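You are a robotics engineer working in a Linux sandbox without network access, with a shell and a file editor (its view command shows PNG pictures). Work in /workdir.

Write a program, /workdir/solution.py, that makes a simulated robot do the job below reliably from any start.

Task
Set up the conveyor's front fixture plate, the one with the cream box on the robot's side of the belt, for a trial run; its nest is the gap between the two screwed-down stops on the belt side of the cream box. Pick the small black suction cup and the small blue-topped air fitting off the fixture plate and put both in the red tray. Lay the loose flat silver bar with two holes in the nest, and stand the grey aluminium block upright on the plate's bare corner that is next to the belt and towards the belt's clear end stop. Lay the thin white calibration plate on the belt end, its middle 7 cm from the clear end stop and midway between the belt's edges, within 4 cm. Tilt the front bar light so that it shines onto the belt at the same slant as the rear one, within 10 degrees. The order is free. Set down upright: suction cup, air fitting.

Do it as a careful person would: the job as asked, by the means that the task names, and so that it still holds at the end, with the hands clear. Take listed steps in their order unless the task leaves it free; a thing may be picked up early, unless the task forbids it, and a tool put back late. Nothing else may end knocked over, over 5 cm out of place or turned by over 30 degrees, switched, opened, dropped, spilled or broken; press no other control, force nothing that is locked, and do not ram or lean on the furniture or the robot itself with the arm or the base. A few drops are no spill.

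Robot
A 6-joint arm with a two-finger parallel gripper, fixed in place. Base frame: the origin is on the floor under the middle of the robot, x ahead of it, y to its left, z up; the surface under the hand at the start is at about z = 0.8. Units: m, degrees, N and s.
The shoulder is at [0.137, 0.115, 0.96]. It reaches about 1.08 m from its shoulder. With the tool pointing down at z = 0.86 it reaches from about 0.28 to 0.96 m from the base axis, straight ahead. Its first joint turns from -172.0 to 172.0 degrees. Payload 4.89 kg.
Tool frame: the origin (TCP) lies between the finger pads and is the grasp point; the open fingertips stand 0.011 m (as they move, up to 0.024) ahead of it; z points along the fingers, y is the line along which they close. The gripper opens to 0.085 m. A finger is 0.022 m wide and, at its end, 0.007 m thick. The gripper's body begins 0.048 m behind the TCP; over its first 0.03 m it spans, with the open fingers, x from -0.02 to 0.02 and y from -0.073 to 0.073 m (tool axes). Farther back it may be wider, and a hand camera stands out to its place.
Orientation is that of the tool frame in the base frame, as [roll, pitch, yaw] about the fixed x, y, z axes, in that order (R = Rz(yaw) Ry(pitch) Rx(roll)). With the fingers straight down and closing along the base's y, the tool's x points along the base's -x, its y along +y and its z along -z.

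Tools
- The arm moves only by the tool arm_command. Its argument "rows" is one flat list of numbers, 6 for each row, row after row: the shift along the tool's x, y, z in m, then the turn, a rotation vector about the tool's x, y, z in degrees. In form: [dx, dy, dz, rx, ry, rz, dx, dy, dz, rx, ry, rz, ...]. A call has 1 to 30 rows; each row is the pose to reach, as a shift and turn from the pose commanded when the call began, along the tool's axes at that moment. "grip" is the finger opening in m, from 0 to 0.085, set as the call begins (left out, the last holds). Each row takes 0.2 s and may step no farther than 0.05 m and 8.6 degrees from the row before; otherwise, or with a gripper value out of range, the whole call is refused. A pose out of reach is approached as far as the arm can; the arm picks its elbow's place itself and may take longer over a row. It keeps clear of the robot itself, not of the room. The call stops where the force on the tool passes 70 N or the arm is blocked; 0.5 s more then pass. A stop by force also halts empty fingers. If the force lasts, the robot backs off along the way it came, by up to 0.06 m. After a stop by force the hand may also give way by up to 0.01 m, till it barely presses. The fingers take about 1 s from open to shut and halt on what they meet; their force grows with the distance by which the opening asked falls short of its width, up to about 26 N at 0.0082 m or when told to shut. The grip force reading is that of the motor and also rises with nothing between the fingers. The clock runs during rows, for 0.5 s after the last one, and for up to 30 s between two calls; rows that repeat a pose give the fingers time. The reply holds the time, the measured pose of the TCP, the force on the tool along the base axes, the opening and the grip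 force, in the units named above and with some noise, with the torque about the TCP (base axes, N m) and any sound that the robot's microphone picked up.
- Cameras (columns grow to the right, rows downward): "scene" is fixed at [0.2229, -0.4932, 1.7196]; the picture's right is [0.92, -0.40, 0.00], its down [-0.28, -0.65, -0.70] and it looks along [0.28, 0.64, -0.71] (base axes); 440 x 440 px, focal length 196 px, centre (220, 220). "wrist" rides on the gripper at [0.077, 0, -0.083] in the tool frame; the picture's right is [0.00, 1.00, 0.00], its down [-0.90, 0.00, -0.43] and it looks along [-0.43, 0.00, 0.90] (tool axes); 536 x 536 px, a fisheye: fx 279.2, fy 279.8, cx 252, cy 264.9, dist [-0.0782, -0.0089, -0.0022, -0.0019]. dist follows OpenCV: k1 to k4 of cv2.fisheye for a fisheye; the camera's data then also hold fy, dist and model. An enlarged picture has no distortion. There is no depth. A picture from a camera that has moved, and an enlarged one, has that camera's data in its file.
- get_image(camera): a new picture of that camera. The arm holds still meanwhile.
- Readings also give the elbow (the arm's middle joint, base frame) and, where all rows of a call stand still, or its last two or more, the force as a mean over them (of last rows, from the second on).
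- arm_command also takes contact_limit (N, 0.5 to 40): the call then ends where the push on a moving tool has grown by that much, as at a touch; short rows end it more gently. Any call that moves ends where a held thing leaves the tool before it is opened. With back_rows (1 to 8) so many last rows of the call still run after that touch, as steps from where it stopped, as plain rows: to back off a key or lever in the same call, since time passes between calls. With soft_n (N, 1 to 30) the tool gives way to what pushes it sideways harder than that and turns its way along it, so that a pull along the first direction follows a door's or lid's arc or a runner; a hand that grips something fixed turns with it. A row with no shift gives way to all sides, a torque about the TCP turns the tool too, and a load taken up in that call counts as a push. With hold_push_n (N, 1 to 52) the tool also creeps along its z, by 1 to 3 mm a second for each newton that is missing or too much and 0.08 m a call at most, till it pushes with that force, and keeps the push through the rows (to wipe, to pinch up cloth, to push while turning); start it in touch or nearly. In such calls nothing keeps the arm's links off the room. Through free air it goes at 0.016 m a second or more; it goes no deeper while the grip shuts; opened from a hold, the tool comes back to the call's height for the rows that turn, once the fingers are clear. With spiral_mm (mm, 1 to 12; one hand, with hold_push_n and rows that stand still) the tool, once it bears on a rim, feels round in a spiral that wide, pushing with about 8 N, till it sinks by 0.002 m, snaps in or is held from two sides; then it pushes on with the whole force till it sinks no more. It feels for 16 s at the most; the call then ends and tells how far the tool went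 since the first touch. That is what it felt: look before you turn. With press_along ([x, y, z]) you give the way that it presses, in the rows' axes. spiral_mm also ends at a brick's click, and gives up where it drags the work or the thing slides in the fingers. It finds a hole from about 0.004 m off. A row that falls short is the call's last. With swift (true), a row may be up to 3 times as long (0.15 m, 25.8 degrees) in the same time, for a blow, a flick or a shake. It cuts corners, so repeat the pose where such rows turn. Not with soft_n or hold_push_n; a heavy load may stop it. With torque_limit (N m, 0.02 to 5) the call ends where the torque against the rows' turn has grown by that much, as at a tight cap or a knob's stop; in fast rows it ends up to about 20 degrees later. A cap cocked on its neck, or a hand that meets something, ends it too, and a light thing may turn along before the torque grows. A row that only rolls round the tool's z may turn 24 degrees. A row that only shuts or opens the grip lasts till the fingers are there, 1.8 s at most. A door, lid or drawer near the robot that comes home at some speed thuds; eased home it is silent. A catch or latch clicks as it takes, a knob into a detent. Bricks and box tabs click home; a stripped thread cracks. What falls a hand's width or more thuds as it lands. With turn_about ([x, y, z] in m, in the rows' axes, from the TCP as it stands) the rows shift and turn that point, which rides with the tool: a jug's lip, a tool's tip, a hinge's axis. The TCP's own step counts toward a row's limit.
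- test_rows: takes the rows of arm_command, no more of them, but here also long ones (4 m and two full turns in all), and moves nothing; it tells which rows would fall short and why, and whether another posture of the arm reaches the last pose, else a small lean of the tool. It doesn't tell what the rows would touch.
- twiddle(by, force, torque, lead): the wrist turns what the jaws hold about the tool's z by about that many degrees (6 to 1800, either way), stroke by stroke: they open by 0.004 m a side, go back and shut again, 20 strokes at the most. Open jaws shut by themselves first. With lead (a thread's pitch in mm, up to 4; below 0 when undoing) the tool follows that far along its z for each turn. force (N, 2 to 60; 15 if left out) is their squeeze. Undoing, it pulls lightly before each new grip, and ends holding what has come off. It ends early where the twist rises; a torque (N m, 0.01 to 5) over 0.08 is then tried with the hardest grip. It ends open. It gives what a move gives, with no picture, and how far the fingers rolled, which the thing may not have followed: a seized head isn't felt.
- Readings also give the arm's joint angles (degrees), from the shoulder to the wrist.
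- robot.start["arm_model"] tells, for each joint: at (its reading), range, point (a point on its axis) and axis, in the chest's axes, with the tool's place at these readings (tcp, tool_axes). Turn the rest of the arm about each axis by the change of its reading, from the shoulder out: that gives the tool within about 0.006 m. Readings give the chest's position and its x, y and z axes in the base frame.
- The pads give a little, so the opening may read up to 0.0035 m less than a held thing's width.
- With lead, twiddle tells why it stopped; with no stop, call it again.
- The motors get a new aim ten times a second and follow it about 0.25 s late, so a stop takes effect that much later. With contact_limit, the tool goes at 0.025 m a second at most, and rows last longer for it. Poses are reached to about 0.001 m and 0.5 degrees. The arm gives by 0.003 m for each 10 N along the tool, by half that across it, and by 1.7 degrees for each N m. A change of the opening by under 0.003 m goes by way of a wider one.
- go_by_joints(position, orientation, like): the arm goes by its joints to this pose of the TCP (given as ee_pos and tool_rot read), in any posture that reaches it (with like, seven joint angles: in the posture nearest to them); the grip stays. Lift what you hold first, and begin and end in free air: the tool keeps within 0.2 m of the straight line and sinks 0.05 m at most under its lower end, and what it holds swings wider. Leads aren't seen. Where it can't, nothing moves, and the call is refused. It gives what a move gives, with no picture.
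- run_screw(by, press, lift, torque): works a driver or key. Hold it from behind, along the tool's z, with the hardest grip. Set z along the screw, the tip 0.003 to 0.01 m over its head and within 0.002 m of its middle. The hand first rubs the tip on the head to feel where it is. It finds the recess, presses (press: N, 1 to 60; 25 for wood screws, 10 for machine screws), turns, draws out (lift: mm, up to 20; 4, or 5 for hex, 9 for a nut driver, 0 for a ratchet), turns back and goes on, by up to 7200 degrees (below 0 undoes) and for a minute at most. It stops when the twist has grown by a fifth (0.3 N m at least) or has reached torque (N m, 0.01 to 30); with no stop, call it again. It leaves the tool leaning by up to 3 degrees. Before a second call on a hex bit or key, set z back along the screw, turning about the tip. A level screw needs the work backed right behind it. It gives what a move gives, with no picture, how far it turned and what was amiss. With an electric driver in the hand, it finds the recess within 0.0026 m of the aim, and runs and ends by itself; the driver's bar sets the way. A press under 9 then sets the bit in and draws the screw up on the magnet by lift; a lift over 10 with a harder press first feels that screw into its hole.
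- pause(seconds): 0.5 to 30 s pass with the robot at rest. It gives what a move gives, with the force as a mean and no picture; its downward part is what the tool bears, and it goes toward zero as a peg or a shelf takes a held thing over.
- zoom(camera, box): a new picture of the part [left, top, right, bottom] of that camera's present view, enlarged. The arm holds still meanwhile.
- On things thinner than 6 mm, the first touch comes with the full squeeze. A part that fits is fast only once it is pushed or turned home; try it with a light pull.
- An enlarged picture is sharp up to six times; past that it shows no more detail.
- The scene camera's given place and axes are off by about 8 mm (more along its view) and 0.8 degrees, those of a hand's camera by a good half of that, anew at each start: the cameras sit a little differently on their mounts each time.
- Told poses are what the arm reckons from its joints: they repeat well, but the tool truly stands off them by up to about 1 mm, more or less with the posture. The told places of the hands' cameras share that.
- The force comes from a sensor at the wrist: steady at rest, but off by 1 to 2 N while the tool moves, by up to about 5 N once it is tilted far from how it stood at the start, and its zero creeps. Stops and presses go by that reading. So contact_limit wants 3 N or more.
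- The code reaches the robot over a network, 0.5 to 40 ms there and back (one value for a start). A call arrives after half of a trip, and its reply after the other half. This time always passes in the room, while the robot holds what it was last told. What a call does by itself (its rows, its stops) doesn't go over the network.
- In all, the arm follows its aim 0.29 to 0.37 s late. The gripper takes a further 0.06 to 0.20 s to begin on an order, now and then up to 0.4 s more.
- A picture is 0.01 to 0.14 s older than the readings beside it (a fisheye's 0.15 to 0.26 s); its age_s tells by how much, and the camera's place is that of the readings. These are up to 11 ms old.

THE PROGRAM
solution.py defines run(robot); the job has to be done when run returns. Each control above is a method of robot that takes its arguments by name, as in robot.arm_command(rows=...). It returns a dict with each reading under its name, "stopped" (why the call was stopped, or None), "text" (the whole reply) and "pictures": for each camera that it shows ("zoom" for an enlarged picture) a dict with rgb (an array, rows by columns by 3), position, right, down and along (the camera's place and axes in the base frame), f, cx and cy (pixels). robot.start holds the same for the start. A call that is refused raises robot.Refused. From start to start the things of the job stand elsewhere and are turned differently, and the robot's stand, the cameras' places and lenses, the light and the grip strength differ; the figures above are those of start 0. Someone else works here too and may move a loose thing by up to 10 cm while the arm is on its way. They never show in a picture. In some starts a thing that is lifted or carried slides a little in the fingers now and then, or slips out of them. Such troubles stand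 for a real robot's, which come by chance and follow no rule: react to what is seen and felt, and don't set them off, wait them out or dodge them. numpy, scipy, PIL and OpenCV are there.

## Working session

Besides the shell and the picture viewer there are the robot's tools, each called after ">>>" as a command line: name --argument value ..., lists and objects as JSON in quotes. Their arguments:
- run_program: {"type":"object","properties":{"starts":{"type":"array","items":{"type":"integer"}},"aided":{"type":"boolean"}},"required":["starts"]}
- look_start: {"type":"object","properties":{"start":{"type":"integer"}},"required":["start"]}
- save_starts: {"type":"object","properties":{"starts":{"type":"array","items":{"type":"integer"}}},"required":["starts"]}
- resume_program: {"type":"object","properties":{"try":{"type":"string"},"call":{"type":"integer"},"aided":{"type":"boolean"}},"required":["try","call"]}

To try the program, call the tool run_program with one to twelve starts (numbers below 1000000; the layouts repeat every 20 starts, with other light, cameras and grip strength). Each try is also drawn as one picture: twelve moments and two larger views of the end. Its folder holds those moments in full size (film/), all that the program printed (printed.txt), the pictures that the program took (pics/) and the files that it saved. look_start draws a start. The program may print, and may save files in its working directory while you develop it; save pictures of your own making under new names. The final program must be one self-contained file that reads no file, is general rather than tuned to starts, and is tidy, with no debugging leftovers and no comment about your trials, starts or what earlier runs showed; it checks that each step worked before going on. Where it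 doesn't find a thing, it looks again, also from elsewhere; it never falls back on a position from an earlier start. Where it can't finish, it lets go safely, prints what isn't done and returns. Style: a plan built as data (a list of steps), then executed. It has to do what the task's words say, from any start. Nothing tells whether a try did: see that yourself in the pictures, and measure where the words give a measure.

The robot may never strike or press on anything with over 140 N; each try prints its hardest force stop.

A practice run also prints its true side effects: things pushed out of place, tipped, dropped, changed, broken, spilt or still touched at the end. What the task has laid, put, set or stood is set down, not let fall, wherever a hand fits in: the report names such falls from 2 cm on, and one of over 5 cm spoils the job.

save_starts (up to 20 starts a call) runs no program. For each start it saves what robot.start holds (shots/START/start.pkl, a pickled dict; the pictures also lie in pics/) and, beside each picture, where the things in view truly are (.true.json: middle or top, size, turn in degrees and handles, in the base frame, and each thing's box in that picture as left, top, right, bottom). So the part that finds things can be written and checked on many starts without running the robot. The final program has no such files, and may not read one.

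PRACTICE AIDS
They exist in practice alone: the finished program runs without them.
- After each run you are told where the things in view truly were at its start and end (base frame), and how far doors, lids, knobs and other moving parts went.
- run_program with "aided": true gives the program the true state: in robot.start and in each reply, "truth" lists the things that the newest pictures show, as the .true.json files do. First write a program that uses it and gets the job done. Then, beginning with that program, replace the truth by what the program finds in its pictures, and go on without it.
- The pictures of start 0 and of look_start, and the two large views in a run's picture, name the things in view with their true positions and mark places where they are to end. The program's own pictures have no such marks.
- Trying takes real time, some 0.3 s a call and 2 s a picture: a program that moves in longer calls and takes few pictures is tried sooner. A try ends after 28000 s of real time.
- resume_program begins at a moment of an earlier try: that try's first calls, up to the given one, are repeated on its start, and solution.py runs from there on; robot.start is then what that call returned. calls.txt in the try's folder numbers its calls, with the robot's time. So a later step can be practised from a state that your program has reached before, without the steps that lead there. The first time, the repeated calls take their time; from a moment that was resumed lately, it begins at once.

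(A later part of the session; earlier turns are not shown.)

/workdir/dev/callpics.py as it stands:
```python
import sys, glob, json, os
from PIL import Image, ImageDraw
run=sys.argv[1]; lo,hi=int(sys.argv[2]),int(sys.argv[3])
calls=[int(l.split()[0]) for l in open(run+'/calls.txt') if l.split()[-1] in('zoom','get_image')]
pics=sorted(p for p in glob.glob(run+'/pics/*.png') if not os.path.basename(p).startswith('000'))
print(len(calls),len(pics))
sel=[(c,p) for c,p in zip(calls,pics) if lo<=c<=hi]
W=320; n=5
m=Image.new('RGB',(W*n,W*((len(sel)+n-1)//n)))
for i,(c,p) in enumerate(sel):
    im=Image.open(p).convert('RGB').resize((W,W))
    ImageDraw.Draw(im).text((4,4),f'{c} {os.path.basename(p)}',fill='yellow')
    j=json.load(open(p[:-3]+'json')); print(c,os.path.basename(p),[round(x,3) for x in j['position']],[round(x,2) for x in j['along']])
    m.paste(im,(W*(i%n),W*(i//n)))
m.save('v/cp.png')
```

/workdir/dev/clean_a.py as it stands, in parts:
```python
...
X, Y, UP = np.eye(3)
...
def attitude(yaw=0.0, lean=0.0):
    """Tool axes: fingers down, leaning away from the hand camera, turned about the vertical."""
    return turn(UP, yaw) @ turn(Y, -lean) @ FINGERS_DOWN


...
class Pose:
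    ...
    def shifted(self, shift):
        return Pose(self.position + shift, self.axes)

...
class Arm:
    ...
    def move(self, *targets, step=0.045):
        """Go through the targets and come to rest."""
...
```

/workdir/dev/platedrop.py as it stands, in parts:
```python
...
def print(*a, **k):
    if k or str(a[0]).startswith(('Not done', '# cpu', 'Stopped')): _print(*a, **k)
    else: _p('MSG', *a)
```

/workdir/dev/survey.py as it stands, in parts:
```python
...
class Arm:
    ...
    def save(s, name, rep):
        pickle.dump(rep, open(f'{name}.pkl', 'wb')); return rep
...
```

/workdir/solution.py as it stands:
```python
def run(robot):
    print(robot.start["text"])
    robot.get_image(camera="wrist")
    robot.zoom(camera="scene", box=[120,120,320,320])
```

View /workdir/v/cp.png

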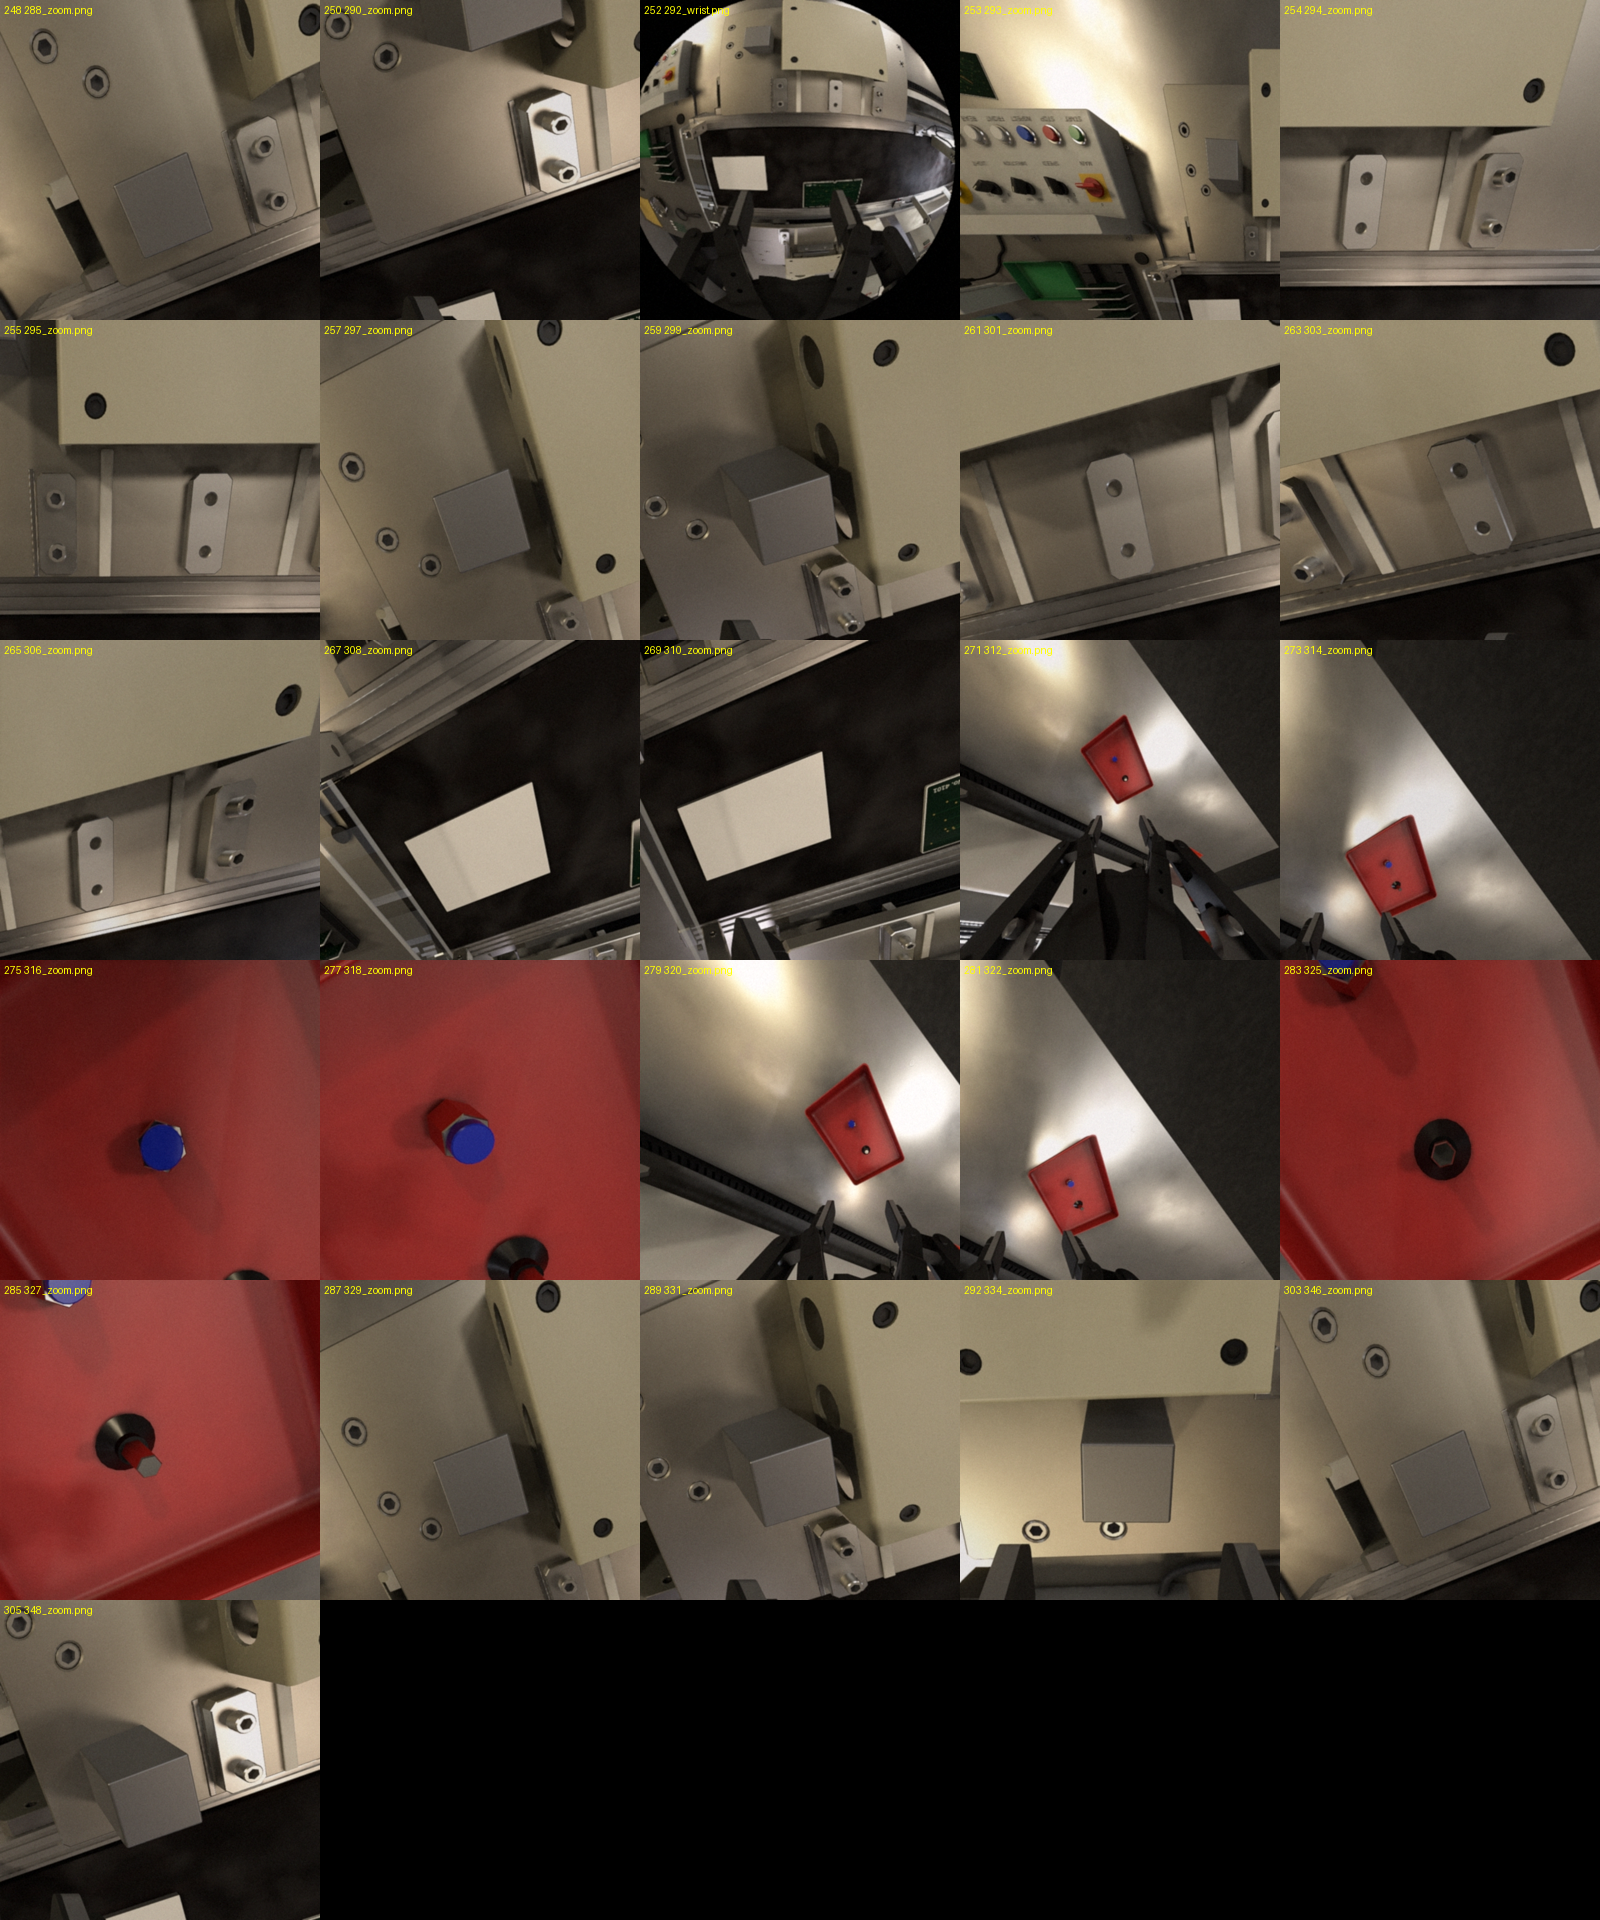

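>>> resume_program --try "022_start119" --call 186 --aided true

```text
start 119: the program ran to its end; ended at 321 s after 2 calls; force stops 1, the hardest at 70 N; side effects: none; picture: runs/023_start119/film.png
truly, at the start (base frame, m): reject tray top [0.385, 0.403, 0.802], turned 66.0 degrees; aluminium sample block middle [0.44, 0.068, 0.823], turned -41.0 degrees; front fixture plate corner top [0.73, -0.162, 1.05], turned -90.0 degrees; front bar light middle [0.806, 0.357, 1.113], turned to 5.0 degrees (shut 0.0, open 75.0); spare stop block middle [0.434, -0.148, 0.804], turned 1.0 degrees; dotted calibration plate middle [0.275, -0.2, 0.802], turned -90.0 degrees; belt end top [0.886, -0.205, 1.017], turned -90.0 degrees
truly, at the end (base frame, m): spare suction cup middle [0.398, 0.431, 0.816], turned -8.0 degrees; reject tray top [0.385, 0.403, 0.802], turned 66.0 degrees; push-in air fitting middle [0.374, 0.376, 0.814], turned 81.0 degrees; aluminium sample block middle [0.464, -0.091, 0.823], turned -16.0 degrees; front fixture plate corner top [0.73, -0.162, 1.05], turned -90.0 degrees; front bar light middle [0.806, 0.357, 1.113], turned to 5.0 degrees (shut 0.0, open 75.0); spare stop block middle [0.745, -0.04, 1.054], turned 90.0 degrees; dotted calibration plate middle [0.884, -0.194, 1.019], turned -90.0 degrees; belt end top [0.886, -0.205, 1.017], turned -90.0 degrees; front drag chain bend middle [0.662, -0.017, 0.826], slid to 0.0 (shut 0.0, open 0.468); front fixture plate middle [0.69, -0.051, 1.0], slid to 0.0 (shut 0.0, open 0.932); belt start button middle [0.55, -0.465, 0.877], slid to -0.0 (shut 0.0, open 0.003); main switch middle [0.635, -0.475, 0.879], turned to 90.0 degrees (shut 0.0, open 90.0);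 belt stop button middle [0.55, -0.515, 0.877], slid to -0.0 (shut 0.0, open 0.003)
truly, parts that move: front bar light turns from 0 (shut) to 75 (open) degrees: 5 at the start, 5 to 5 on the way, 5 at the end; front fixture plate slides from 0 (shut) to 932 (open) mm: 0 at the start, 0 to 0 on the way, 0 at the end; front drag chain bend slides from 0 (shut) to 468 (open) mm: 0 at the start, 0 to 0 on the way, 0 at the end; rear board pusher slides from 0 (shut) to 92 (open) mm: 0 at the start, 0 to 0 on the way, 0 at the end; rear fixture plate slides from 0 (shut) to 932 (open) mm: 0 at the start, 0 to 0 on the way, 0 at the end; rear drag chain bend slides from 0 (shut) to 468 (open) mm: 0 at the start, 0 to 0 on the way, 0 at the end; main switch turns from 0 (shut) to 90 (open) degrees: 90 at the start, 90 to 90 on the way, 90 at the end; belt start button slides from 0 (shut) to 3 (open) mm: -0 at the start, -0 to -0 on the way, -0 at the end
time: 321.0
ee_pos: [0.4615, -0.0912, 0.8702]
tool_rot: [179.4, 0.0, 167.6]
force: [0.3, -0.1, 0.9]
torque: [0.01, 0.09, -0.03]
opening: 0.0192
gripper_force: 0.1
joint angles: [-32.1, 1.0, 0.0, 133.0, 133.8, 89.5, -19.7]
elbow: [0.07, 0.002, 1.3851]
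joints allow a turn about the tool's z of: [190.0, -150.0]
chest position: [-0.0002, -0.0002, 0.9601]
chest axes: [[1.0, -0.0001, 0.0], [0.0001, 1.0, 0.0], [0.0, 0.0, 1.0]]
stops so far: 1, the hardest at 70 N
stopped in row 7: the force on the tool passed its limit at 70 N (the readings are from after the stop); the commanded pose is now the measured one
```

```bash
cd /workdir; cp dev/clean_a.py solution.py; sed -n '/^class Workspace/,$p' src/40_station.py; grep -n "sag" src/*.py; sed -n '/^class Block/,/^class /p' src/50_things.py
```

```text
src/50_things.py:118:    def sag(self):
src/60_looking.py:49:            points = np.vstack([points, self.in_hand.outer(self.held.points) + self.held.sag * UP])
src/60_looking.py:77:        return max([TRAVEL_ROOM] + [thing.size[2] + 0.006 for thing in near]) + self.held.sag
src/65_handling.py:163:        self.arm.move(self.above(tool, LIFT + thing.sag), step=0.01)
src/65_handling.py:193:        self.space.travel(self.above(release[1], height + self.space.held.sag))
src/65_handling.py:200:        if not touched or self.arm.pose.position[2] > tool.position[2] + 0.015 + thing.sag:
```

```bash
cd /workdir; ls runs/023_start119/pics; python3 - <<'E'
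from PIL import Image
import glob
ps=sorted(glob.glob('/workdir/runs/023_start119/pics/*.png'))[-2:]
m=Image.new('RGB',(1200,600))
for i,p in enumerate(ps): m.paste(Image.open(p).convert('RGB').resize((600,600)),(600*i,0))
m.save('/workdir/v/a.png')
E
```

```text
223_wrist.json
223_wrist.png
224_zoom.json
224_zoom.png
```

View /workdir/v/a.png

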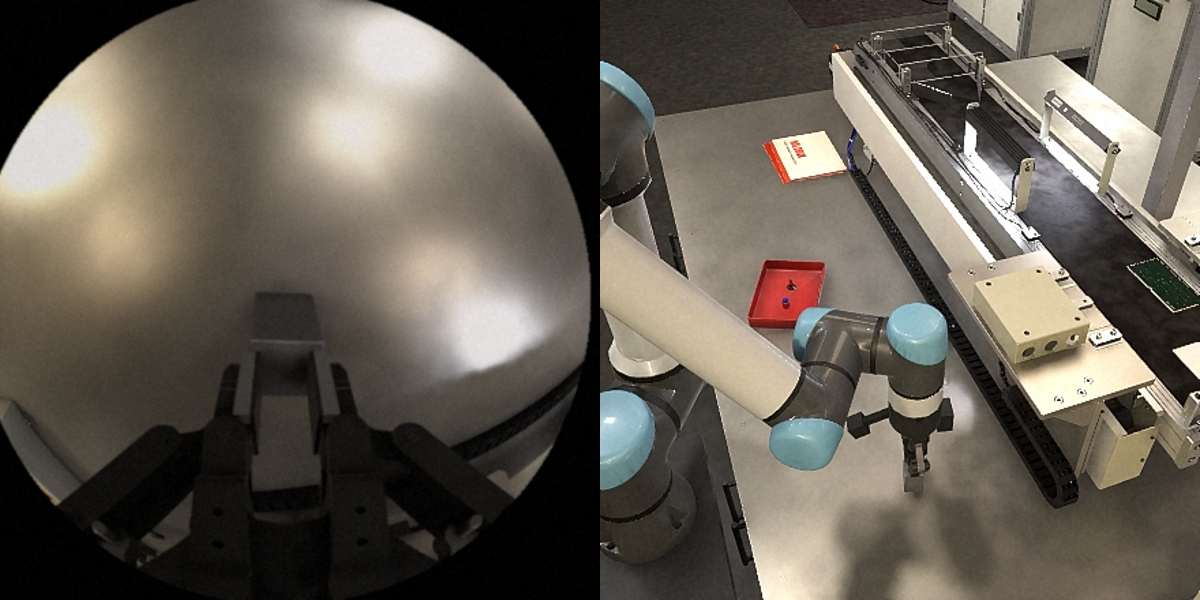

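```bash
cd /workdir; sed -n 1,175p src/60_looking.py; sed -n 85,135p src/50_things.py; sed -n '/^class Block/,/^class /p' src/50_things.py; grep -n "^BLOCK\|^BAR\|^PLATE\|^class " src/50_things.py
```

```text
# ---------------------------------------------------------------- getting about

TRAVEL_ROOM = 0.02
LANES = (-0.1355, 0.05)  # between these values of the station's y, things are carried across the fixture plate


class Workspace:
    """The arm at the station, with what is known of the things there."""

    def __init__(self, robot):
        self.arm = Arm(robot)
        self.rest = self.arm.pose
        self.station, self.belt_end = None, None
        self.places = {}
        self.held, self.in_hand = None, None

    def obstacles(self, but=None):
        return ([Box(self.station, *part) for part in FIXED_PARTS]
                + [box for thing, pose in self.places.items() if thing is not but for box in thing.solids(pose)])

    def level_under(self, points, but=None):
        """The height of the surface under each point, or of the top of what it lies in."""
        level = np.zeros(points.shape[:-1])
        for box in self.obstacles(but):
            if is_upright(box.frame) and box.frame.position[2] + box.low[2] < points[..., 2].max() + 0.02:
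                top = box.frame.position[2] + box.high[2]
                level = np.maximum(level, top * (np.maximum(*box.beyond(points)[:2]) < 0))
        return level

    def over_table(self, pose):
        x, _, z = self.station.inner(pose.position)
        return x < -0.2 or z < -0.1

    def arm_fits(self, tool, boxes):
        links = self.arm.links(tool)
        return links is not None and clearance(links, boxes, 0.1).min() > LINK_RADIUS

    def open_spots(self, thing, xs, ys):
        """Points of the table on this grid of the station, by how free they are and how near to the first."""
        spots = self.station.outer([[x, y, TABLE_TOP] for x in xs for y in ys])
        others = [other.box(pose) for other, pose in self.places.items() if other is not thing]
        worth = clearance(spots, others, thing.radius + 0.05) - 0.2 * np.linalg.norm(spots - spots[0], axis=1)
        return spots[np.argsort(-worth)]

    def passable(self, stations):
        """Whether the arm and what it holds have room on the way through these poses."""
        points = np.vstack([finger_points(self.arm.opening, 0.012), hand_points(self.arm.opening)])
        if self.held:
            points = np.vstack([points, self.in_hand.outer(self.held.points) + self.held.sag * UP])
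        poses = stations[:1] + [pose for ends in zip(stations, stations[1:]) for pose in way(*ends, 0.02, 8.0, False)]
        boxes = self.obstacles()
        rooms = clearance(np.array([pose.outer(points) for pose in poses]), boxes, TRAVEL_ROOM).min(axis=1)
        for pose, room in zip(poses[1:], rooms[1:]):
            near_ends = [min(rooms[end], TRAVEL_ROOM / 2) + 0.2 * level_distance(pose.position, poses[end].position)
                         for end in (0, -1)]
            if room < min(TRAVEL_ROOM, *near_ends) - 0.003:
                return False
        return rooms[-1] > 0.0 and all(self.arm_fits(pose, boxes) for pose in poses[:1:-2])

    def legs(self, start, end):
        """Stations of the lowest free way up, across and down to the end; None if there is none."""
        climbs_across = (level_distance(start.position, end.position) > 0.1
                         and abs(start.position[2] - end.position[2]) > 0.05)
        if not (self.held and climbs_across) and self.passable([start, end]):
            return [end]
        lowest = max(start.position[2], end.position[2])
        for height in lowest + np.array([0.0, 0.015, 0.03, 0.045, 0.06, 0.09, 0.13, 0.18]):
            raised = [self.arm.within_reach(Pose(at_height(pose.position, height), pose.axes))
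                      for pose in (start, end) if pose.position[2] < height - 0.005]
            if all(raised) and self.passable([start, *raised, end]):
                return [*raised, end]
        return None

    def carry_height(self, spot):
        """Low over the table, but clear of the things round that spot even if they have been moved."""
        near = [thing for thing, pose in self.places.items() if np.linalg.norm(pose.position - spot) < 0.25]
        return max([TRAVEL_ROOM] + [thing.size[2] + 0.006 for thing in near]) + self.held.sag

    def detours(self, start, end):
        """Poses to go by, the best first. A held thing changes level over a free spot of the table."""
        if self.held and self.over_table(start) != self.over_table(end):
            upper, order = (end, 1) if self.over_table(start) else (start, -1)
            hanging = upper.position - self.held.foot(upper @ self.in_hand)
            y = self.station.inner(upper.position)[1]
            lane = np.clip(y, *LANES)
            crossing = [Pose(self.station.outer([-0.27, lane, 0.033]) + hanging, upper.axes),
                        upper.shifted((lane - y) * self.station.axes[:, 1])] if abs(lane - y) > 0.01 else []
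            for spot in self.open_spots(self.held, (-0.27, -0.3, -0.34), lane + np.array([0, 3, -3, 6, -6]) / 100)[:5]:
                yield [Pose(spot + self.carry_height(spot) * UP + hanging, upper.axes), *crossing][::order]
        yield []
        out, back = (pose.shifted(self.station.axes @ [-0.11, 0.0, 0.01]) for pose in (start, end))
        middle = self.station @ Pose(np.array([-0.32, 0.05, -0.08]), attitude())
        yield from ([back], [out], [middle], [middle, back], [out, middle], [out, middle, back])

    def route(self, start, end):
        for detour in self.detours(start, end):
            stations = []
            for ends in zip([start, *detour], [*detour, end]):
                legs = self.legs(*ends)
                if legs is None:
                    break
                stations += legs
            else:
                return stations
        return None

    def try_travel(self, target):
        """Go to a pose in free air, round whatever lies between; tells whether there was a way."""
        stations = target and self.route(self.arm.pose, target)
        if stations:
            self.arm.move(*stations)
        return bool(stations)

    def travel(self, target):
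        if not self.try_travel(target):
            raise Setback("there is no free way to a place")


# ---------------------------------------------------------------- looking

STATION_LOOKOUTS = [(0.70, -5.0, 15.0), (0.68, -25.0, 10.0), (0.68, 18.0, 10.0), (0.55, 0.0, 0.0), (0.70, 0.0, 35.0)]
CALIBRATION_VIEWS = [(0, 0, 0.2), (-90, 0, 0.2), (-90, 30, 0.19), (0, 35, 0.22), (90, 30, 0.19), (90, 0, 0.2)]
ON_STATION, ON_TABLE = (0.0, LID_TOP, BELT_TOP), (TABLE_TOP,)
LOOKOUTS = [  # x, y and height of the camera, the hand's yaw, the levels in view
    (-0.005, -0.06, 0.23, 0, ON_STATION), (0.0, 0.08, 0.24, -70, ON_STATION), (-0.08, -0.11, 0.23, 50, ON_STATION),
    (0.11, -0.14, 0.22, -80, ON_STATION), (-0.37, -0.08, 0.33, 0, ON_TABLE), (-0.37, 0.22, 0.36, 0, ON_TABLE),
    (-0.29, 0.05, 0.3, -80, ON_TABLE), (-0.29, -0.17, 0.3, -90, ON_TABLE), (-0.27, 0.28, 0.3, -60, ON_TABLE),
    (-0.38, -0.28, 0.36, 20, ON_TABLE), (-0.35, 0.48, 0.38, 20, ON_TABLE), (-0.42, -0.02, 0.28, 40, ON_TABLE),
    (-0.1, -0.33, 0.38, -30, ON_TABLE), (-0.4, -0.52, 0.38, -30, ON_TABLE)]
SLANTS = [(2, 0), (17, 19), (17, -19), (-16, 0), (0, 22), (0, -22), (24, 0), (20, 38), (20, -38)]
SURE = {2: 0.76, 3: 0.65, 4: 0.58}  # the score at which so many close views confirm a thing
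BARE_TABLE = 0.1  # so much less will do on the table, where nothing else looks alike


class Eyes:
    """Finds the station and the things with the hand camera."""

    def __init__(self, robot, space):
        self.space, self.arm = space, space.arm
        self.camera = Camera(robot, self.arm)
        self.last_seen = {}

    def viewpoint(self, target, height, axes, ahead=0.0, aside=0.0):
        return self.arm.within_reach(self.camera.stand(target, height, axes, ahead, aside), target)

    def find_station(self):
        """Find the station by its cream box and learn how the hand camera sits on its mount."""
        for radius, bearing, lean in STATION_LOOKOUTS:
            self.arm.move(Pose(turn(UP, bearing) @ [radius, 0.0, 1.3], attitude(bearing, lean)))
            picture = self.camera.wide()
            screws = find_lid_screws(picture, at_height(self.arm.pose.position, 0.8 - TABLE_TOP + LID_TOP), 0.3, 0.0008)
            if screws is None:
                continue
            station = fit_station([(picture, screws)])[0]
            lid, sightings = station.outer(LID_SCREWS.mean(axis=0)), []
            for pose in filter(None, (self.viewpoint(lid, height, attitude(station.yaw + yaw, lean), 8.0)
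                                      for yaw, lean, height in CALIBRATION_VIEWS)):
                self.arm.move(pose)
                picture = self.camera.close_up(lid, 0.08)
                screws = find_lid_screws(picture, lid, 0.095, 0.00025)
                if screws is not None:
                    sightings.append((picture, screws))
            if len(sightings) >= len(CALIBRATION_VIEWS) - 2:
                self.space.station, self.camera.error = fit_station(sightings)
                return
        raise Setback("the fixture plate's cream box is not to be seen")

    def find_belt_end(self):
        station = self.space.station
        end = station.outer([BELT_MIDDLE, END_STOP + 0.04, BELT_TOP])
        for yaw, lean, height in ((0.0, 25.0, 0.24), (-30.0, 15.0, 0.22), (20.0, 35.0, 0.24)):
            if self.space.try_travel(self.viewpoint(end, height, attitude(station.yaw + yaw, lean), 5.0)):
                self.space.belt_end = fit_belt_end(self.camera.close_up(end, 0.12), station)
                if self.space.belt_end is not None:
                    return
        hull = np.r_[hull, hull[0]]
        run = np.r_[0.0, np.cumsum(np.abs(np.diff(hull)))]
        cells = np.interp(np.linspace(0.0, run[-1], 40, endpoint=False), run, hull)
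        return cells, -1j * np.exp(1j * np.angle(np.roll(cells, -1) - np.roll(cells, 1)))


@dataclass
class Hold:
    """A way to hold a thing: the point between the pads, their gap, the heading of the line they close along."""
    point: np.ndarray
    width: float
    heading: float
    cost: float = 0.0


@dataclass(eq=False)
class Thing:
    """A loose thing. Its frame: the origin in the middle of its foot, x along its length, z up."""
    name: str
    size: tuple
    tipped: tuple = ()  # its axes in the other ways that it can come to rest
    settles: float = 0.0  # the tilt from which it safely settles on its foot

    @cached_property
    def points(self):
        box = self.box(None)
        return box_points(box.low, box.high, 0.008)

    @property
    def radius(self):
        return float(np.linalg.norm(self.size)) / 2

    @property
    def sag(self):
        """The added room that it needs below, as a tall thing can slide far down in the fingers."""
        return max(self.size[2] - 0.03, 0.0)

    def box(self, pose):
        length, width, height = self.size
        return Box(pose, (-length / 2, -width / 2, 0.0), (length / 2, width / 2, height))

    def solids(self, pose):
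        return [self.box(pose)]

    def untouchable(self, pose):
        """The parts of it that the fingers must keep off."""
        return []

    def middle(self, pose):
        return pose.outer(UP * self.size[2] / 2)

28:class EdgeView(TopView):
92:class Hold:
101:class Thing:
167:class Cuboid(Thing):
249:class Sheet(Cuboid):
281:class RoundThing(Thing):
364:class Tray(Thing):
406:BAR = Cuboid("silver bar", (0.046, 0.019, 0.008), (turn(X, 90.0),), 45.0, holes=(-0.012, 0.012), chamfer=0.003)
407:BLOCK = Cuboid("aluminium block", (0.03, 0.03, 0.046), (turn(Y, 90.0),), 8.0)
408:PLATE = Sheet("calibration plate", (0.1, 0.07, 0.004), least_brightness=100.0)
```

```bash
cd /workdir; sed -n 135,280p src/50_things.py; cat runs/022_start121/printed.txt; python3 dev/callpics.py runs/022_start121 135 175
```

```text
    def foot(self, pose):
        """The point of the surface under its middle."""
        return at_height(self.middle(pose), pose.outer(self.points)[:, 2].min())

    def resting(self, foot, axes):
        return Pose(foot - self.foot(Pose(np.zeros(3), axes)), axes)

    def settled(self, pose):
        """How it comes to rest when it is let go at this pose."""
        if tilt_of(pose.axes[:, 2]) > self.settles + 1.0:
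            return pose
        return self.resting(self.foot(pose), righting(pose.axes) @ pose.axes)

    def fallen_from(self, pose, point):
        """Of the poses that look like this one, that with the foot towards the point where it last stood."""
        return pose

    def view(self, picture, centre, half):
        return EdgeView(picture, centre + min(self.size) * UP, half + 1.8 * self.radius, max(0.0006, half / 220))

    def fit(self, views, pose):
        """Score (up to 1) and pose of its best match to all these views, near a pose."""
        pose = climb(lambda trial: sum(self.match(view, trial) for view in views) / len(views),
                     pose, self.middle(pose), 2.0 * views[0].pixel, 0.1 / self.radius)
        return float(np.mean([self.score(view, pose) for view in views])), pose

    def score(self, view, pose):
        return self.match(view, pose)


@dataclass(eq=False)
class Cuboid(Thing):
    holes: tuple = ()
    chamfer: float = 0.0  # of its upright edges
    least_brightness: float = 20.0

    def fallen_from(self, pose, point):
        if is_upright(pose) or (self.middle(pose) - point) @ pose.axes[:, 2] > 0:
            return pose
        return pose @ Pose(self.size[2] * UP, turn(X, 180.0))

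    def holds(self, pose):
        offsets = (0.0, -0.03, 0.03) if self.size[0] > FULL_OPENING else (0.0,)
        height = min(0.6 * self.size[2], 0.016 if is_upright(pose) else np.inf)
        return [Hold(pose.outer([offset, 0.0, height]), width, heading(axis) + side,
                     100.0 * (width - min(self.size[:2])) + 200.0 * abs(offset))
                for axis, width in zip(pose.axes.T, self.size) if abs(axis[2]) < 0.5 and width < FULL_OPENING - 0.01
                for side in (0.0, 180.0) for offset in offsets]

    def guesses(self, view, level, allowed):
        """Rough poses of what might be this thing, resting on that level."""
        found = []
        for axes in (np.eye(3), *self.tipped):
            length, width, height = np.abs(axes) @ self.size
            scale = (view.eye[2] - view.points[0, 0, 2]) / (view.eye[2] - level - height)
            poses = [self.resting(view.along_rays(middle, level + height) - height * UP, turn(UP, yaw) @ axes)
                     for middle, yaw in view.rectangles(scale * length, scale * width, allowed, 40)]
            found += sorted(poses, key=lambda pose: -self.score(view, pose))[:3]
        return found

    def edges(self, view, pose, first=-0.75, last=0.75):
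        """That stretch of each edge that faces the camera: those round the top, and the others."""
        half = np.array(self.size) / 2
        eye = pose.inner(view.eye) - half[2] * UP
        facing = {(axis, way): way * eye[axis] - half[axis] > 0.06 * np.linalg.norm(eye)
                  for axis in range(3) for way in (1, -1)}
        top, others = [], []
        for faces in itertools.combinations(facing, 2):
            if faces[0][0] != faces[1][0] and any(facing[face] for face in faces):
                shares = np.tile(np.linspace(first, last, 24)[:, None], 3)
                for axis, way in faces:
                    shares[:, axis] = way
                if [axis for axis, _ in faces] == [0, 1]:
                    shares[:, 0] *= 1.0 - self.chamfer / half[0]
                on_top = any(way * pose.axes[2, axis] > 0.7 for axis, way in faces)
                (top if on_top else others).append(pose.outer((shares + UP) * half))
        return top, others

    def supports(self, view, pose, slack):
        """How well the edges round its top, its holes and its other edges show, and what each counts."""
        top, others = self.edges(view, pose)
        face = self.size[2] * (pose.inner(view.eye)[2] > 0)
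        holes = [pose.outer(circle(0.003, (offset, 0.0, face))) for offset in self.holes]
        weights = [1.0] * len(top) + [2.0] * len(holes) + [20.0 * min(self.size)] * len(others)
        return view.support(np.array(top + holes + others), slack), np.array(weights)

    def match(self, view, pose):
        support, weights = self.supports(view, pose, 0.0)
        return np.average(support, weights=weights)

    def score(self, view, pose):
        """High where all its edges show and end at its corners, round a plain top without colour."""
        face = view.cells(self.top_face(pose))
        colour = np.median([sample(view.rgb[..., channel], face) for channel in range(3)], axis=1)
        if colour.mean() < self.least_brightness or colour.min() < 0.45 * colour.max():
            return 0.0
        support, weights = self.supports(view, pose, 2.0)
        support = np.minimum(support / 0.6, 1.0)
        running_on = np.minimum(*(view.support(np.array(self.edges(view, pose, 1.2 * way, 1.7 * way)[0]), 1.5)
                                  for way in (1, -1)))
        return (0.75 * np.average(support, weights=weights) + 0.25 * support[weights >= 1.0].min()
                - 0.3 * np.sort(running_on)[-2] - np.abs(sample(view.edges, face)).mean())

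    def top_face(self, pose):
        """Points on the plain part of the face that is uppermost."""
        axis = int(np.argmax(np.abs(pose.axes[2])))
        shares = np.array(list(itertools.product(np.linspace(-0.65, 0.65, 11), repeat=2)))
        points = (np.insert(shares, axis, np.sign(pose.axes[2, axis]), axis=1) + UP) * self.size / 2
        for offset in self.holes:
            points = points[np.hypot(points[:, 0] - offset, points[:, 1]) > 0.006]
        return pose.outer(points)


class Sheet(Cuboid):
    """A thin, broad thing. It may lie askew on something low, and is then taken as if it lay flat below."""

    def fit(self, views, pose):
        score, flat = super().fit(views, pose)
        askew = flat
        for reach in (0.01, 0.004, 0.002):
            askew = self.snapped(views, askew, reach)
        heights = askew.outer(self.points)[:, 2] - flat.position[2]
        askew_score = float(np.mean([self.score(view, askew) for view in views])) - 0.08
        if askew_score < score or heights.min() < -0.006 or heights.max() > 0.05:
            return score, flat
        return askew_score, Pose(at_height(askew.position, flat.position[2]), turn(UP, askew.yaw))

    def snapped(self, views, pose, reach):
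        """The pose, free in height and tilt, that lays its rim on the strongest edges within that reach."""
        stretches = np.reshape(self.edges(views[0], pose)[0], (-1, 6, 3))
        middles = pose.inner(stretches.mean(axis=1))
        marks = [view.nearest_edges(stretches, reach) for view in views]

        def moved(step):
            return pose @ Pose(0.001 * step[:3], turn(step[3:], 1.0))

        def misses(step):
            rim = moved(step).outer(middles)
            return np.concatenate([0.1 * step] + [((view.cells(rim) - cells) / tangents).imag
                                                  for view, (cells, tangents) in zip(views, marks)])

        return moved(least_squares(misses, np.zeros(6), loss="soft_l1", f_scale=0.7, ftol=0.01).x)


@dataclass(eq=False)
To lay the calibration plate on the belt end: it slipped out of the fingers.
To lay the calibration plate on the belt end: there is no room to take the calibration plate.
100 100
142 170_wrist.png [0.841, -0.122, 1.261] [0.31, -0.45, -0.83]
143 171_zoom.png [0.841, -0.122, 1.261] [0.31, -0.45, -0.83]
144 172_zoom.png [0.841, -0.122, 1.261] [0.31, -0.45, -0.83]
145 173_zoom.png [0.841, -0.122, 1.261] [0.31, -0.45, -0.83]
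147 175_zoom.png [0.845, -0.111, 1.211] [0.74, -0.18, -0.65]
149 177_zoom.png [0.812, -0.171, 1.213] [0.59, -0.16, -0.8]
151 180_zoom.png [0.433, -0.074, 0.975] [0.42, -0.1, -0.9]
153 182_zoom.png [0.461, 0.044, 0.975] [0.42, -0.1, -0.9]
156 185_zoom.png [0.424, -0.026, 0.959] [0.43, 0.0, -0.9]
168 199_zoom.png [0.775, 0.01, 1.223] [0.49, -0.07, -0.87]
170 201_zoom.png [0.751, 0.078, 1.225] [0.42, -0.07, -0.9]
172 203_zoom.png [0.783, -0.061, 1.224] [0.42, -0.07, -0.9]
174 205_zoom.png [0.374, 0.051, 0.996] [0.43, -0.02, -0.9]
```

View /workdir/v/cp.png

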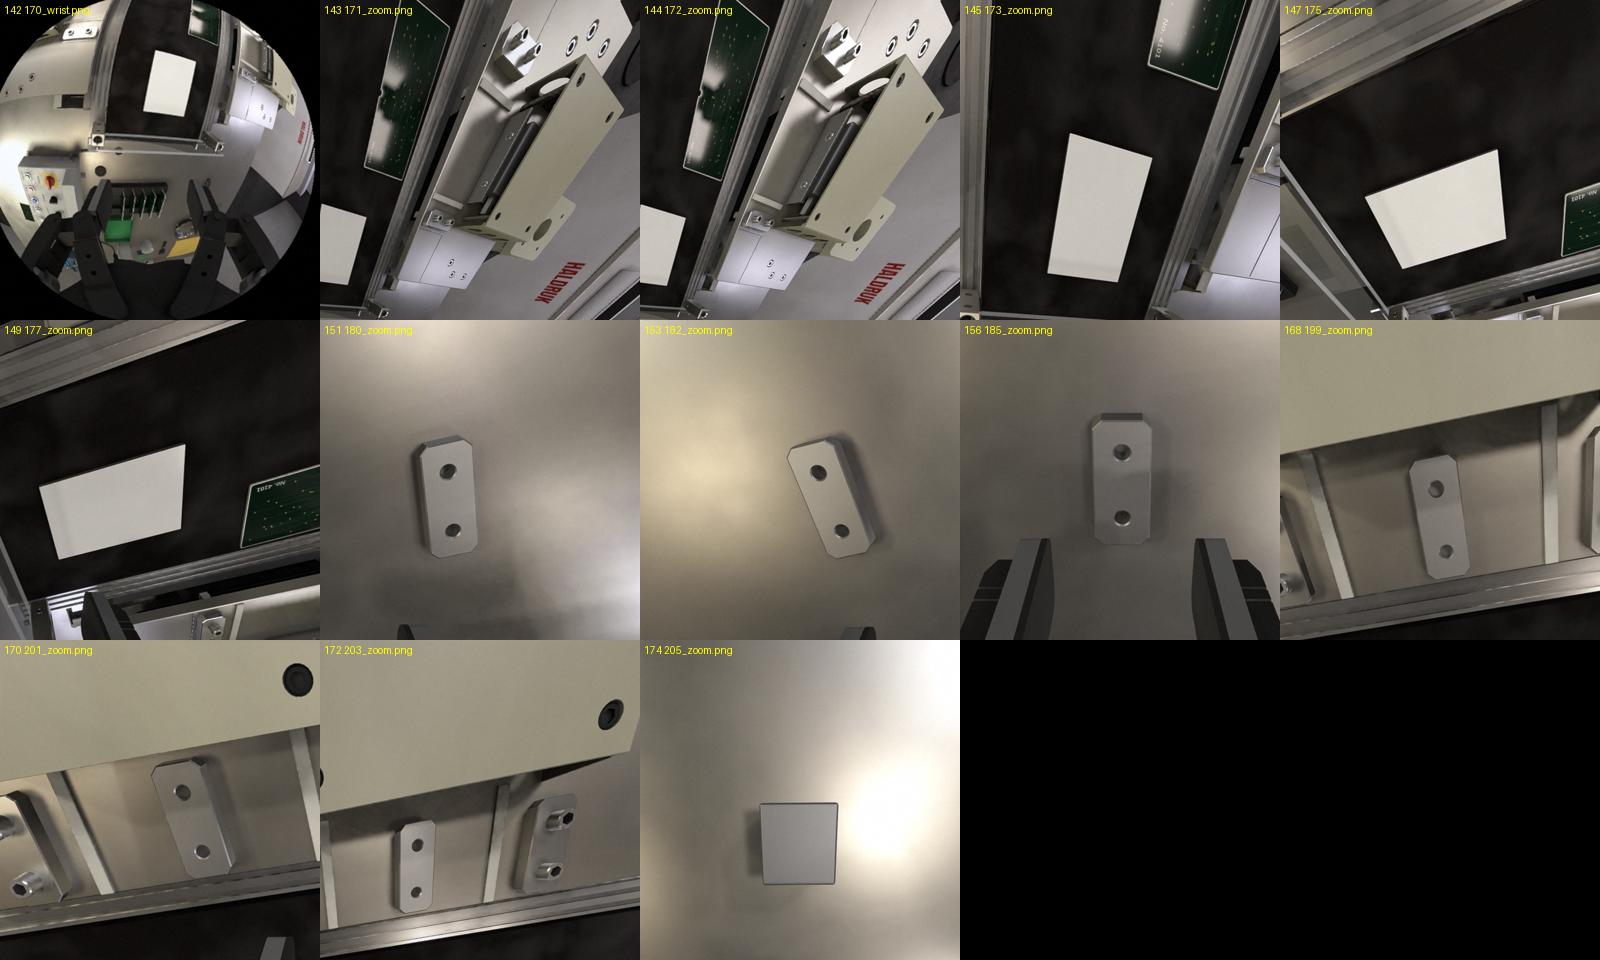

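```bash
cd /workdir; cat > dev/t119.py <<'E'


def run(robot):
    arm = Arm(robot)
    print(arm.pose.position, arm.opening)
    start = arm.pose
    spot = Pose(np.array([0.47, -0.162, start.position[2] + DZ]), attitude(0.0))
    try:
        arm.move(spot, spot.shifted(0.1 * UP))
    except Setback as s:
        print("setback", s)
    print(arm.pose.position, arm.opening)
    robot.get_image(camera="wrist")
E
(cat dev/clean_a.py; echo "DZ = 0.0"; cat dev/t119.py) > solution.py
```

```text
(no output)
```

>>> resume_program --try "022_start119" --call 185 --aided true

```text
start 119: the program ran to its end; ended at 321 s after 2 calls; force stops 1, the hardest at 70 N; side effects: station block is still touched; picture: runs/024_start119/film.png
truly, at the start (base frame, m): reject tray top [0.385, 0.403, 0.802], turned 66.0 degrees; aluminium sample block middle [0.44, 0.068, 0.823], turned -41.0 degrees; front fixture plate corner top [0.73, -0.162, 1.05], turned -90.0 degrees; front bar light middle [0.806, 0.357, 1.113], turned to 5.0 degrees (shut 0.0, open 75.0); spare stop block middle [0.434, -0.148, 0.804], turned 1.0 degrees; dotted calibration plate middle [0.275, -0.2, 0.802], turned -90.0 degrees; belt end top [0.886, -0.205, 1.017], turned -90.0 degrees
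truly, at the end (base frame, m): reject tray top [0.385, 0.403, 0.802], turned 66.0 degrees; aluminium sample block middle [0.451, -0.098, 0.823], turned -14.0 degrees; front fixture plate corner top [0.73, -0.162, 1.05], turned -90.0 degrees; front bar light middle [0.806, 0.357, 1.113], turned to 5.0 degrees (shut 0.0, open 75.0); dotted calibration plate middle [0.884, -0.194, 1.019], turned -90.0 degrees; belt end top [0.886, -0.205, 1.017], turned -90.0 degrees; front drag chain bend middle [0.662, -0.017, 0.826], slid to 0.0 (shut 0.0, open 0.468); front fixture plate middle [0.69, -0.051, 1.0], slid to 0.0 (shut 0.0, open 0.932); belt start button middle [0.55, -0.465, 0.877], slid to -0.0 (shut 0.0, open 0.003); main switch middle [0.635, -0.475, 0.879], turned to 90.0 degrees (shut 0.0, open 90.0); belt stop button middle [0.55, -0.515, 0.877], slid to -0.0 (shut 0.0, open 0.003)
truly, parts that move: front bar light turns from 0 (shut) to 75 (open) degrees: 5 at the start, 5 to 5 on the way, 5 at the end; front fixture plate slides from 0 (shut) to 932 (open) mm: 0 at the start, 0 to 0 on the way, 0 at the end; front drag chain bend slides from 0 (shut) to 468 (open) mm: 0 at the start, 0 to 0 on the way, 0 at the end; rear board pusher slides from 0 (shut) to 92 (open) mm: 0 at the start, 0 to 0 on the way, 0 at the end; rear fixture plate slides from 0 (shut) to 932 (open) mm: 0 at the start, 0 to 0 on the way, 0 at the end; rear drag chain bend slides from 0 (shut) to 468 (open) mm: 0 at the start, 0 to 0 on the way, 0 at the end; main switch turns from 0 (shut) to 90 (open) degrees: 90 at the start, 90 to 90 on the way, 90 at the end; belt start button slides from 0 (shut) to 3 (open) mm: -0 at the start, -0 to -0 on the way, -0 at the end
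[0.4396 0.0688 0.867 ] 0.0301
setback stopped in row 7: the force on the tool passed its limit at 70 N (the readings are from after the stop); the commanded pose is now the measured one
[ 0.4629 -0.1018  0.8704] 0.0192
```

```bash
cd /workdir; sed -i 's/        arm.move(spot, spot.shifted(0.1 \* UP))/        arm.move(start.shifted(DZ * UP), step=0.01); arm.move(spot, spot.shifted(0.1 * UP))/' dev/t119.py; (cat dev/clean_a.py; echo "DZ = 0.007"; cat dev/t119.py) > solution.py
```

```text
(no output)
```

>>> resume_program --try "022_start119" --call 185 --aided true

```text
start 119: the program ran to its end; ended at 324 s after 3 calls; force stops 0; side effects: station block is still touched; picture: runs/025_start119/film.png
truly, at the start (base frame, m): reject tray top [0.385, 0.403, 0.802], turned 66.0 degrees; aluminium sample block middle [0.44, 0.068, 0.823], turned -41.0 degrees; front fixture plate corner top [0.73, -0.162, 1.05], turned -90.0 degrees; front bar light middle [0.806, 0.357, 1.113], turned to 5.0 degrees (shut 0.0, open 75.0); spare stop block middle [0.434, -0.148, 0.804], turned 1.0 degrees; dotted calibration plate middle [0.275, -0.2, 0.802], turned -90.0 degrees; belt end top [0.886, -0.205, 1.017], turned -90.0 degrees
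truly, at the end (base frame, m): reject tray top [0.385, 0.403, 0.802], turned 66.0 degrees; aluminium sample block middle [0.471, -0.162, 0.961], turned 0.0 degrees; front fixture plate corner top [0.73, -0.162, 1.05], turned -90.0 degrees; front bar light middle [0.806, 0.357, 1.113], turned to 5.0 degrees (shut 0.0, open 75.0); dotted calibration plate middle [0.884, -0.194, 1.019], turned -90.0 degrees; belt end top [0.886, -0.205, 1.017], turned -90.0 degrees; front fixture plate middle [0.69, -0.051, 1.0], slid to 0.0 (shut 0.0, open 0.932); front drag chain bend middle [0.662, -0.017, 0.826], slid to 0.0 (shut 0.0, open 0.468); belt start button middle [0.55, -0.465, 0.877], slid to -0.0 (shut 0.0, open 0.003); main switch middle [0.635, -0.475, 0.879], turned to 90.0 degrees (shut 0.0, open 90.0); belt stop button middle [0.55, -0.515, 0.877], slid to -0.0 (shut 0.0, open 0.003); inspect button middle [0.55, -0.565, 0.877], slid to -0.0 (shut 0.0, open 0.003); belt speed dial middle [0.635, -0.55, 0.88], turned to 0.0 degrees (shut -60.0, open 60.0)
truly, parts that move: front bar light turns from 0 (shut) to 75 (open) degrees: 5 at the start, 5 to 5 on the way, 5 at the end; front drag chain bend slides from 0 (shut) to 468 (open) mm: 0 at the start, 0 to 0 on the way, 0 at the end; front fixture plate slides from 0 (shut) to 932 (open) mm: 0 at the start, 0 to 0 on the way, 0 at the end; belt start button slides from 0 (shut) to 3 (open) mm: -0 at the start, -0 to -0 on the way, -0 at the end; main switch turns from 0 (shut) to 90 (open) degrees: 90 at the start, 90 to 90 on the way, 90 at the end; belt stop button slides from 0 (shut) to 3 (open) mm: -0 at the start, -0 to -0 on the way, -0 at the end; inspect button slides from 0 (shut) to 3 (open) mm: -0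 at the start, -0 to -0 on the way, -0 at the end; belt speed dial turns from -60 (shut) to 60 (open) degrees: 0 at the start, 0 to 0 on the way, 0 at the end
[0.4396 0.0688 0.867 ] 0.0301
[ 0.4695 -0.1625  0.9739] 0.0301
```

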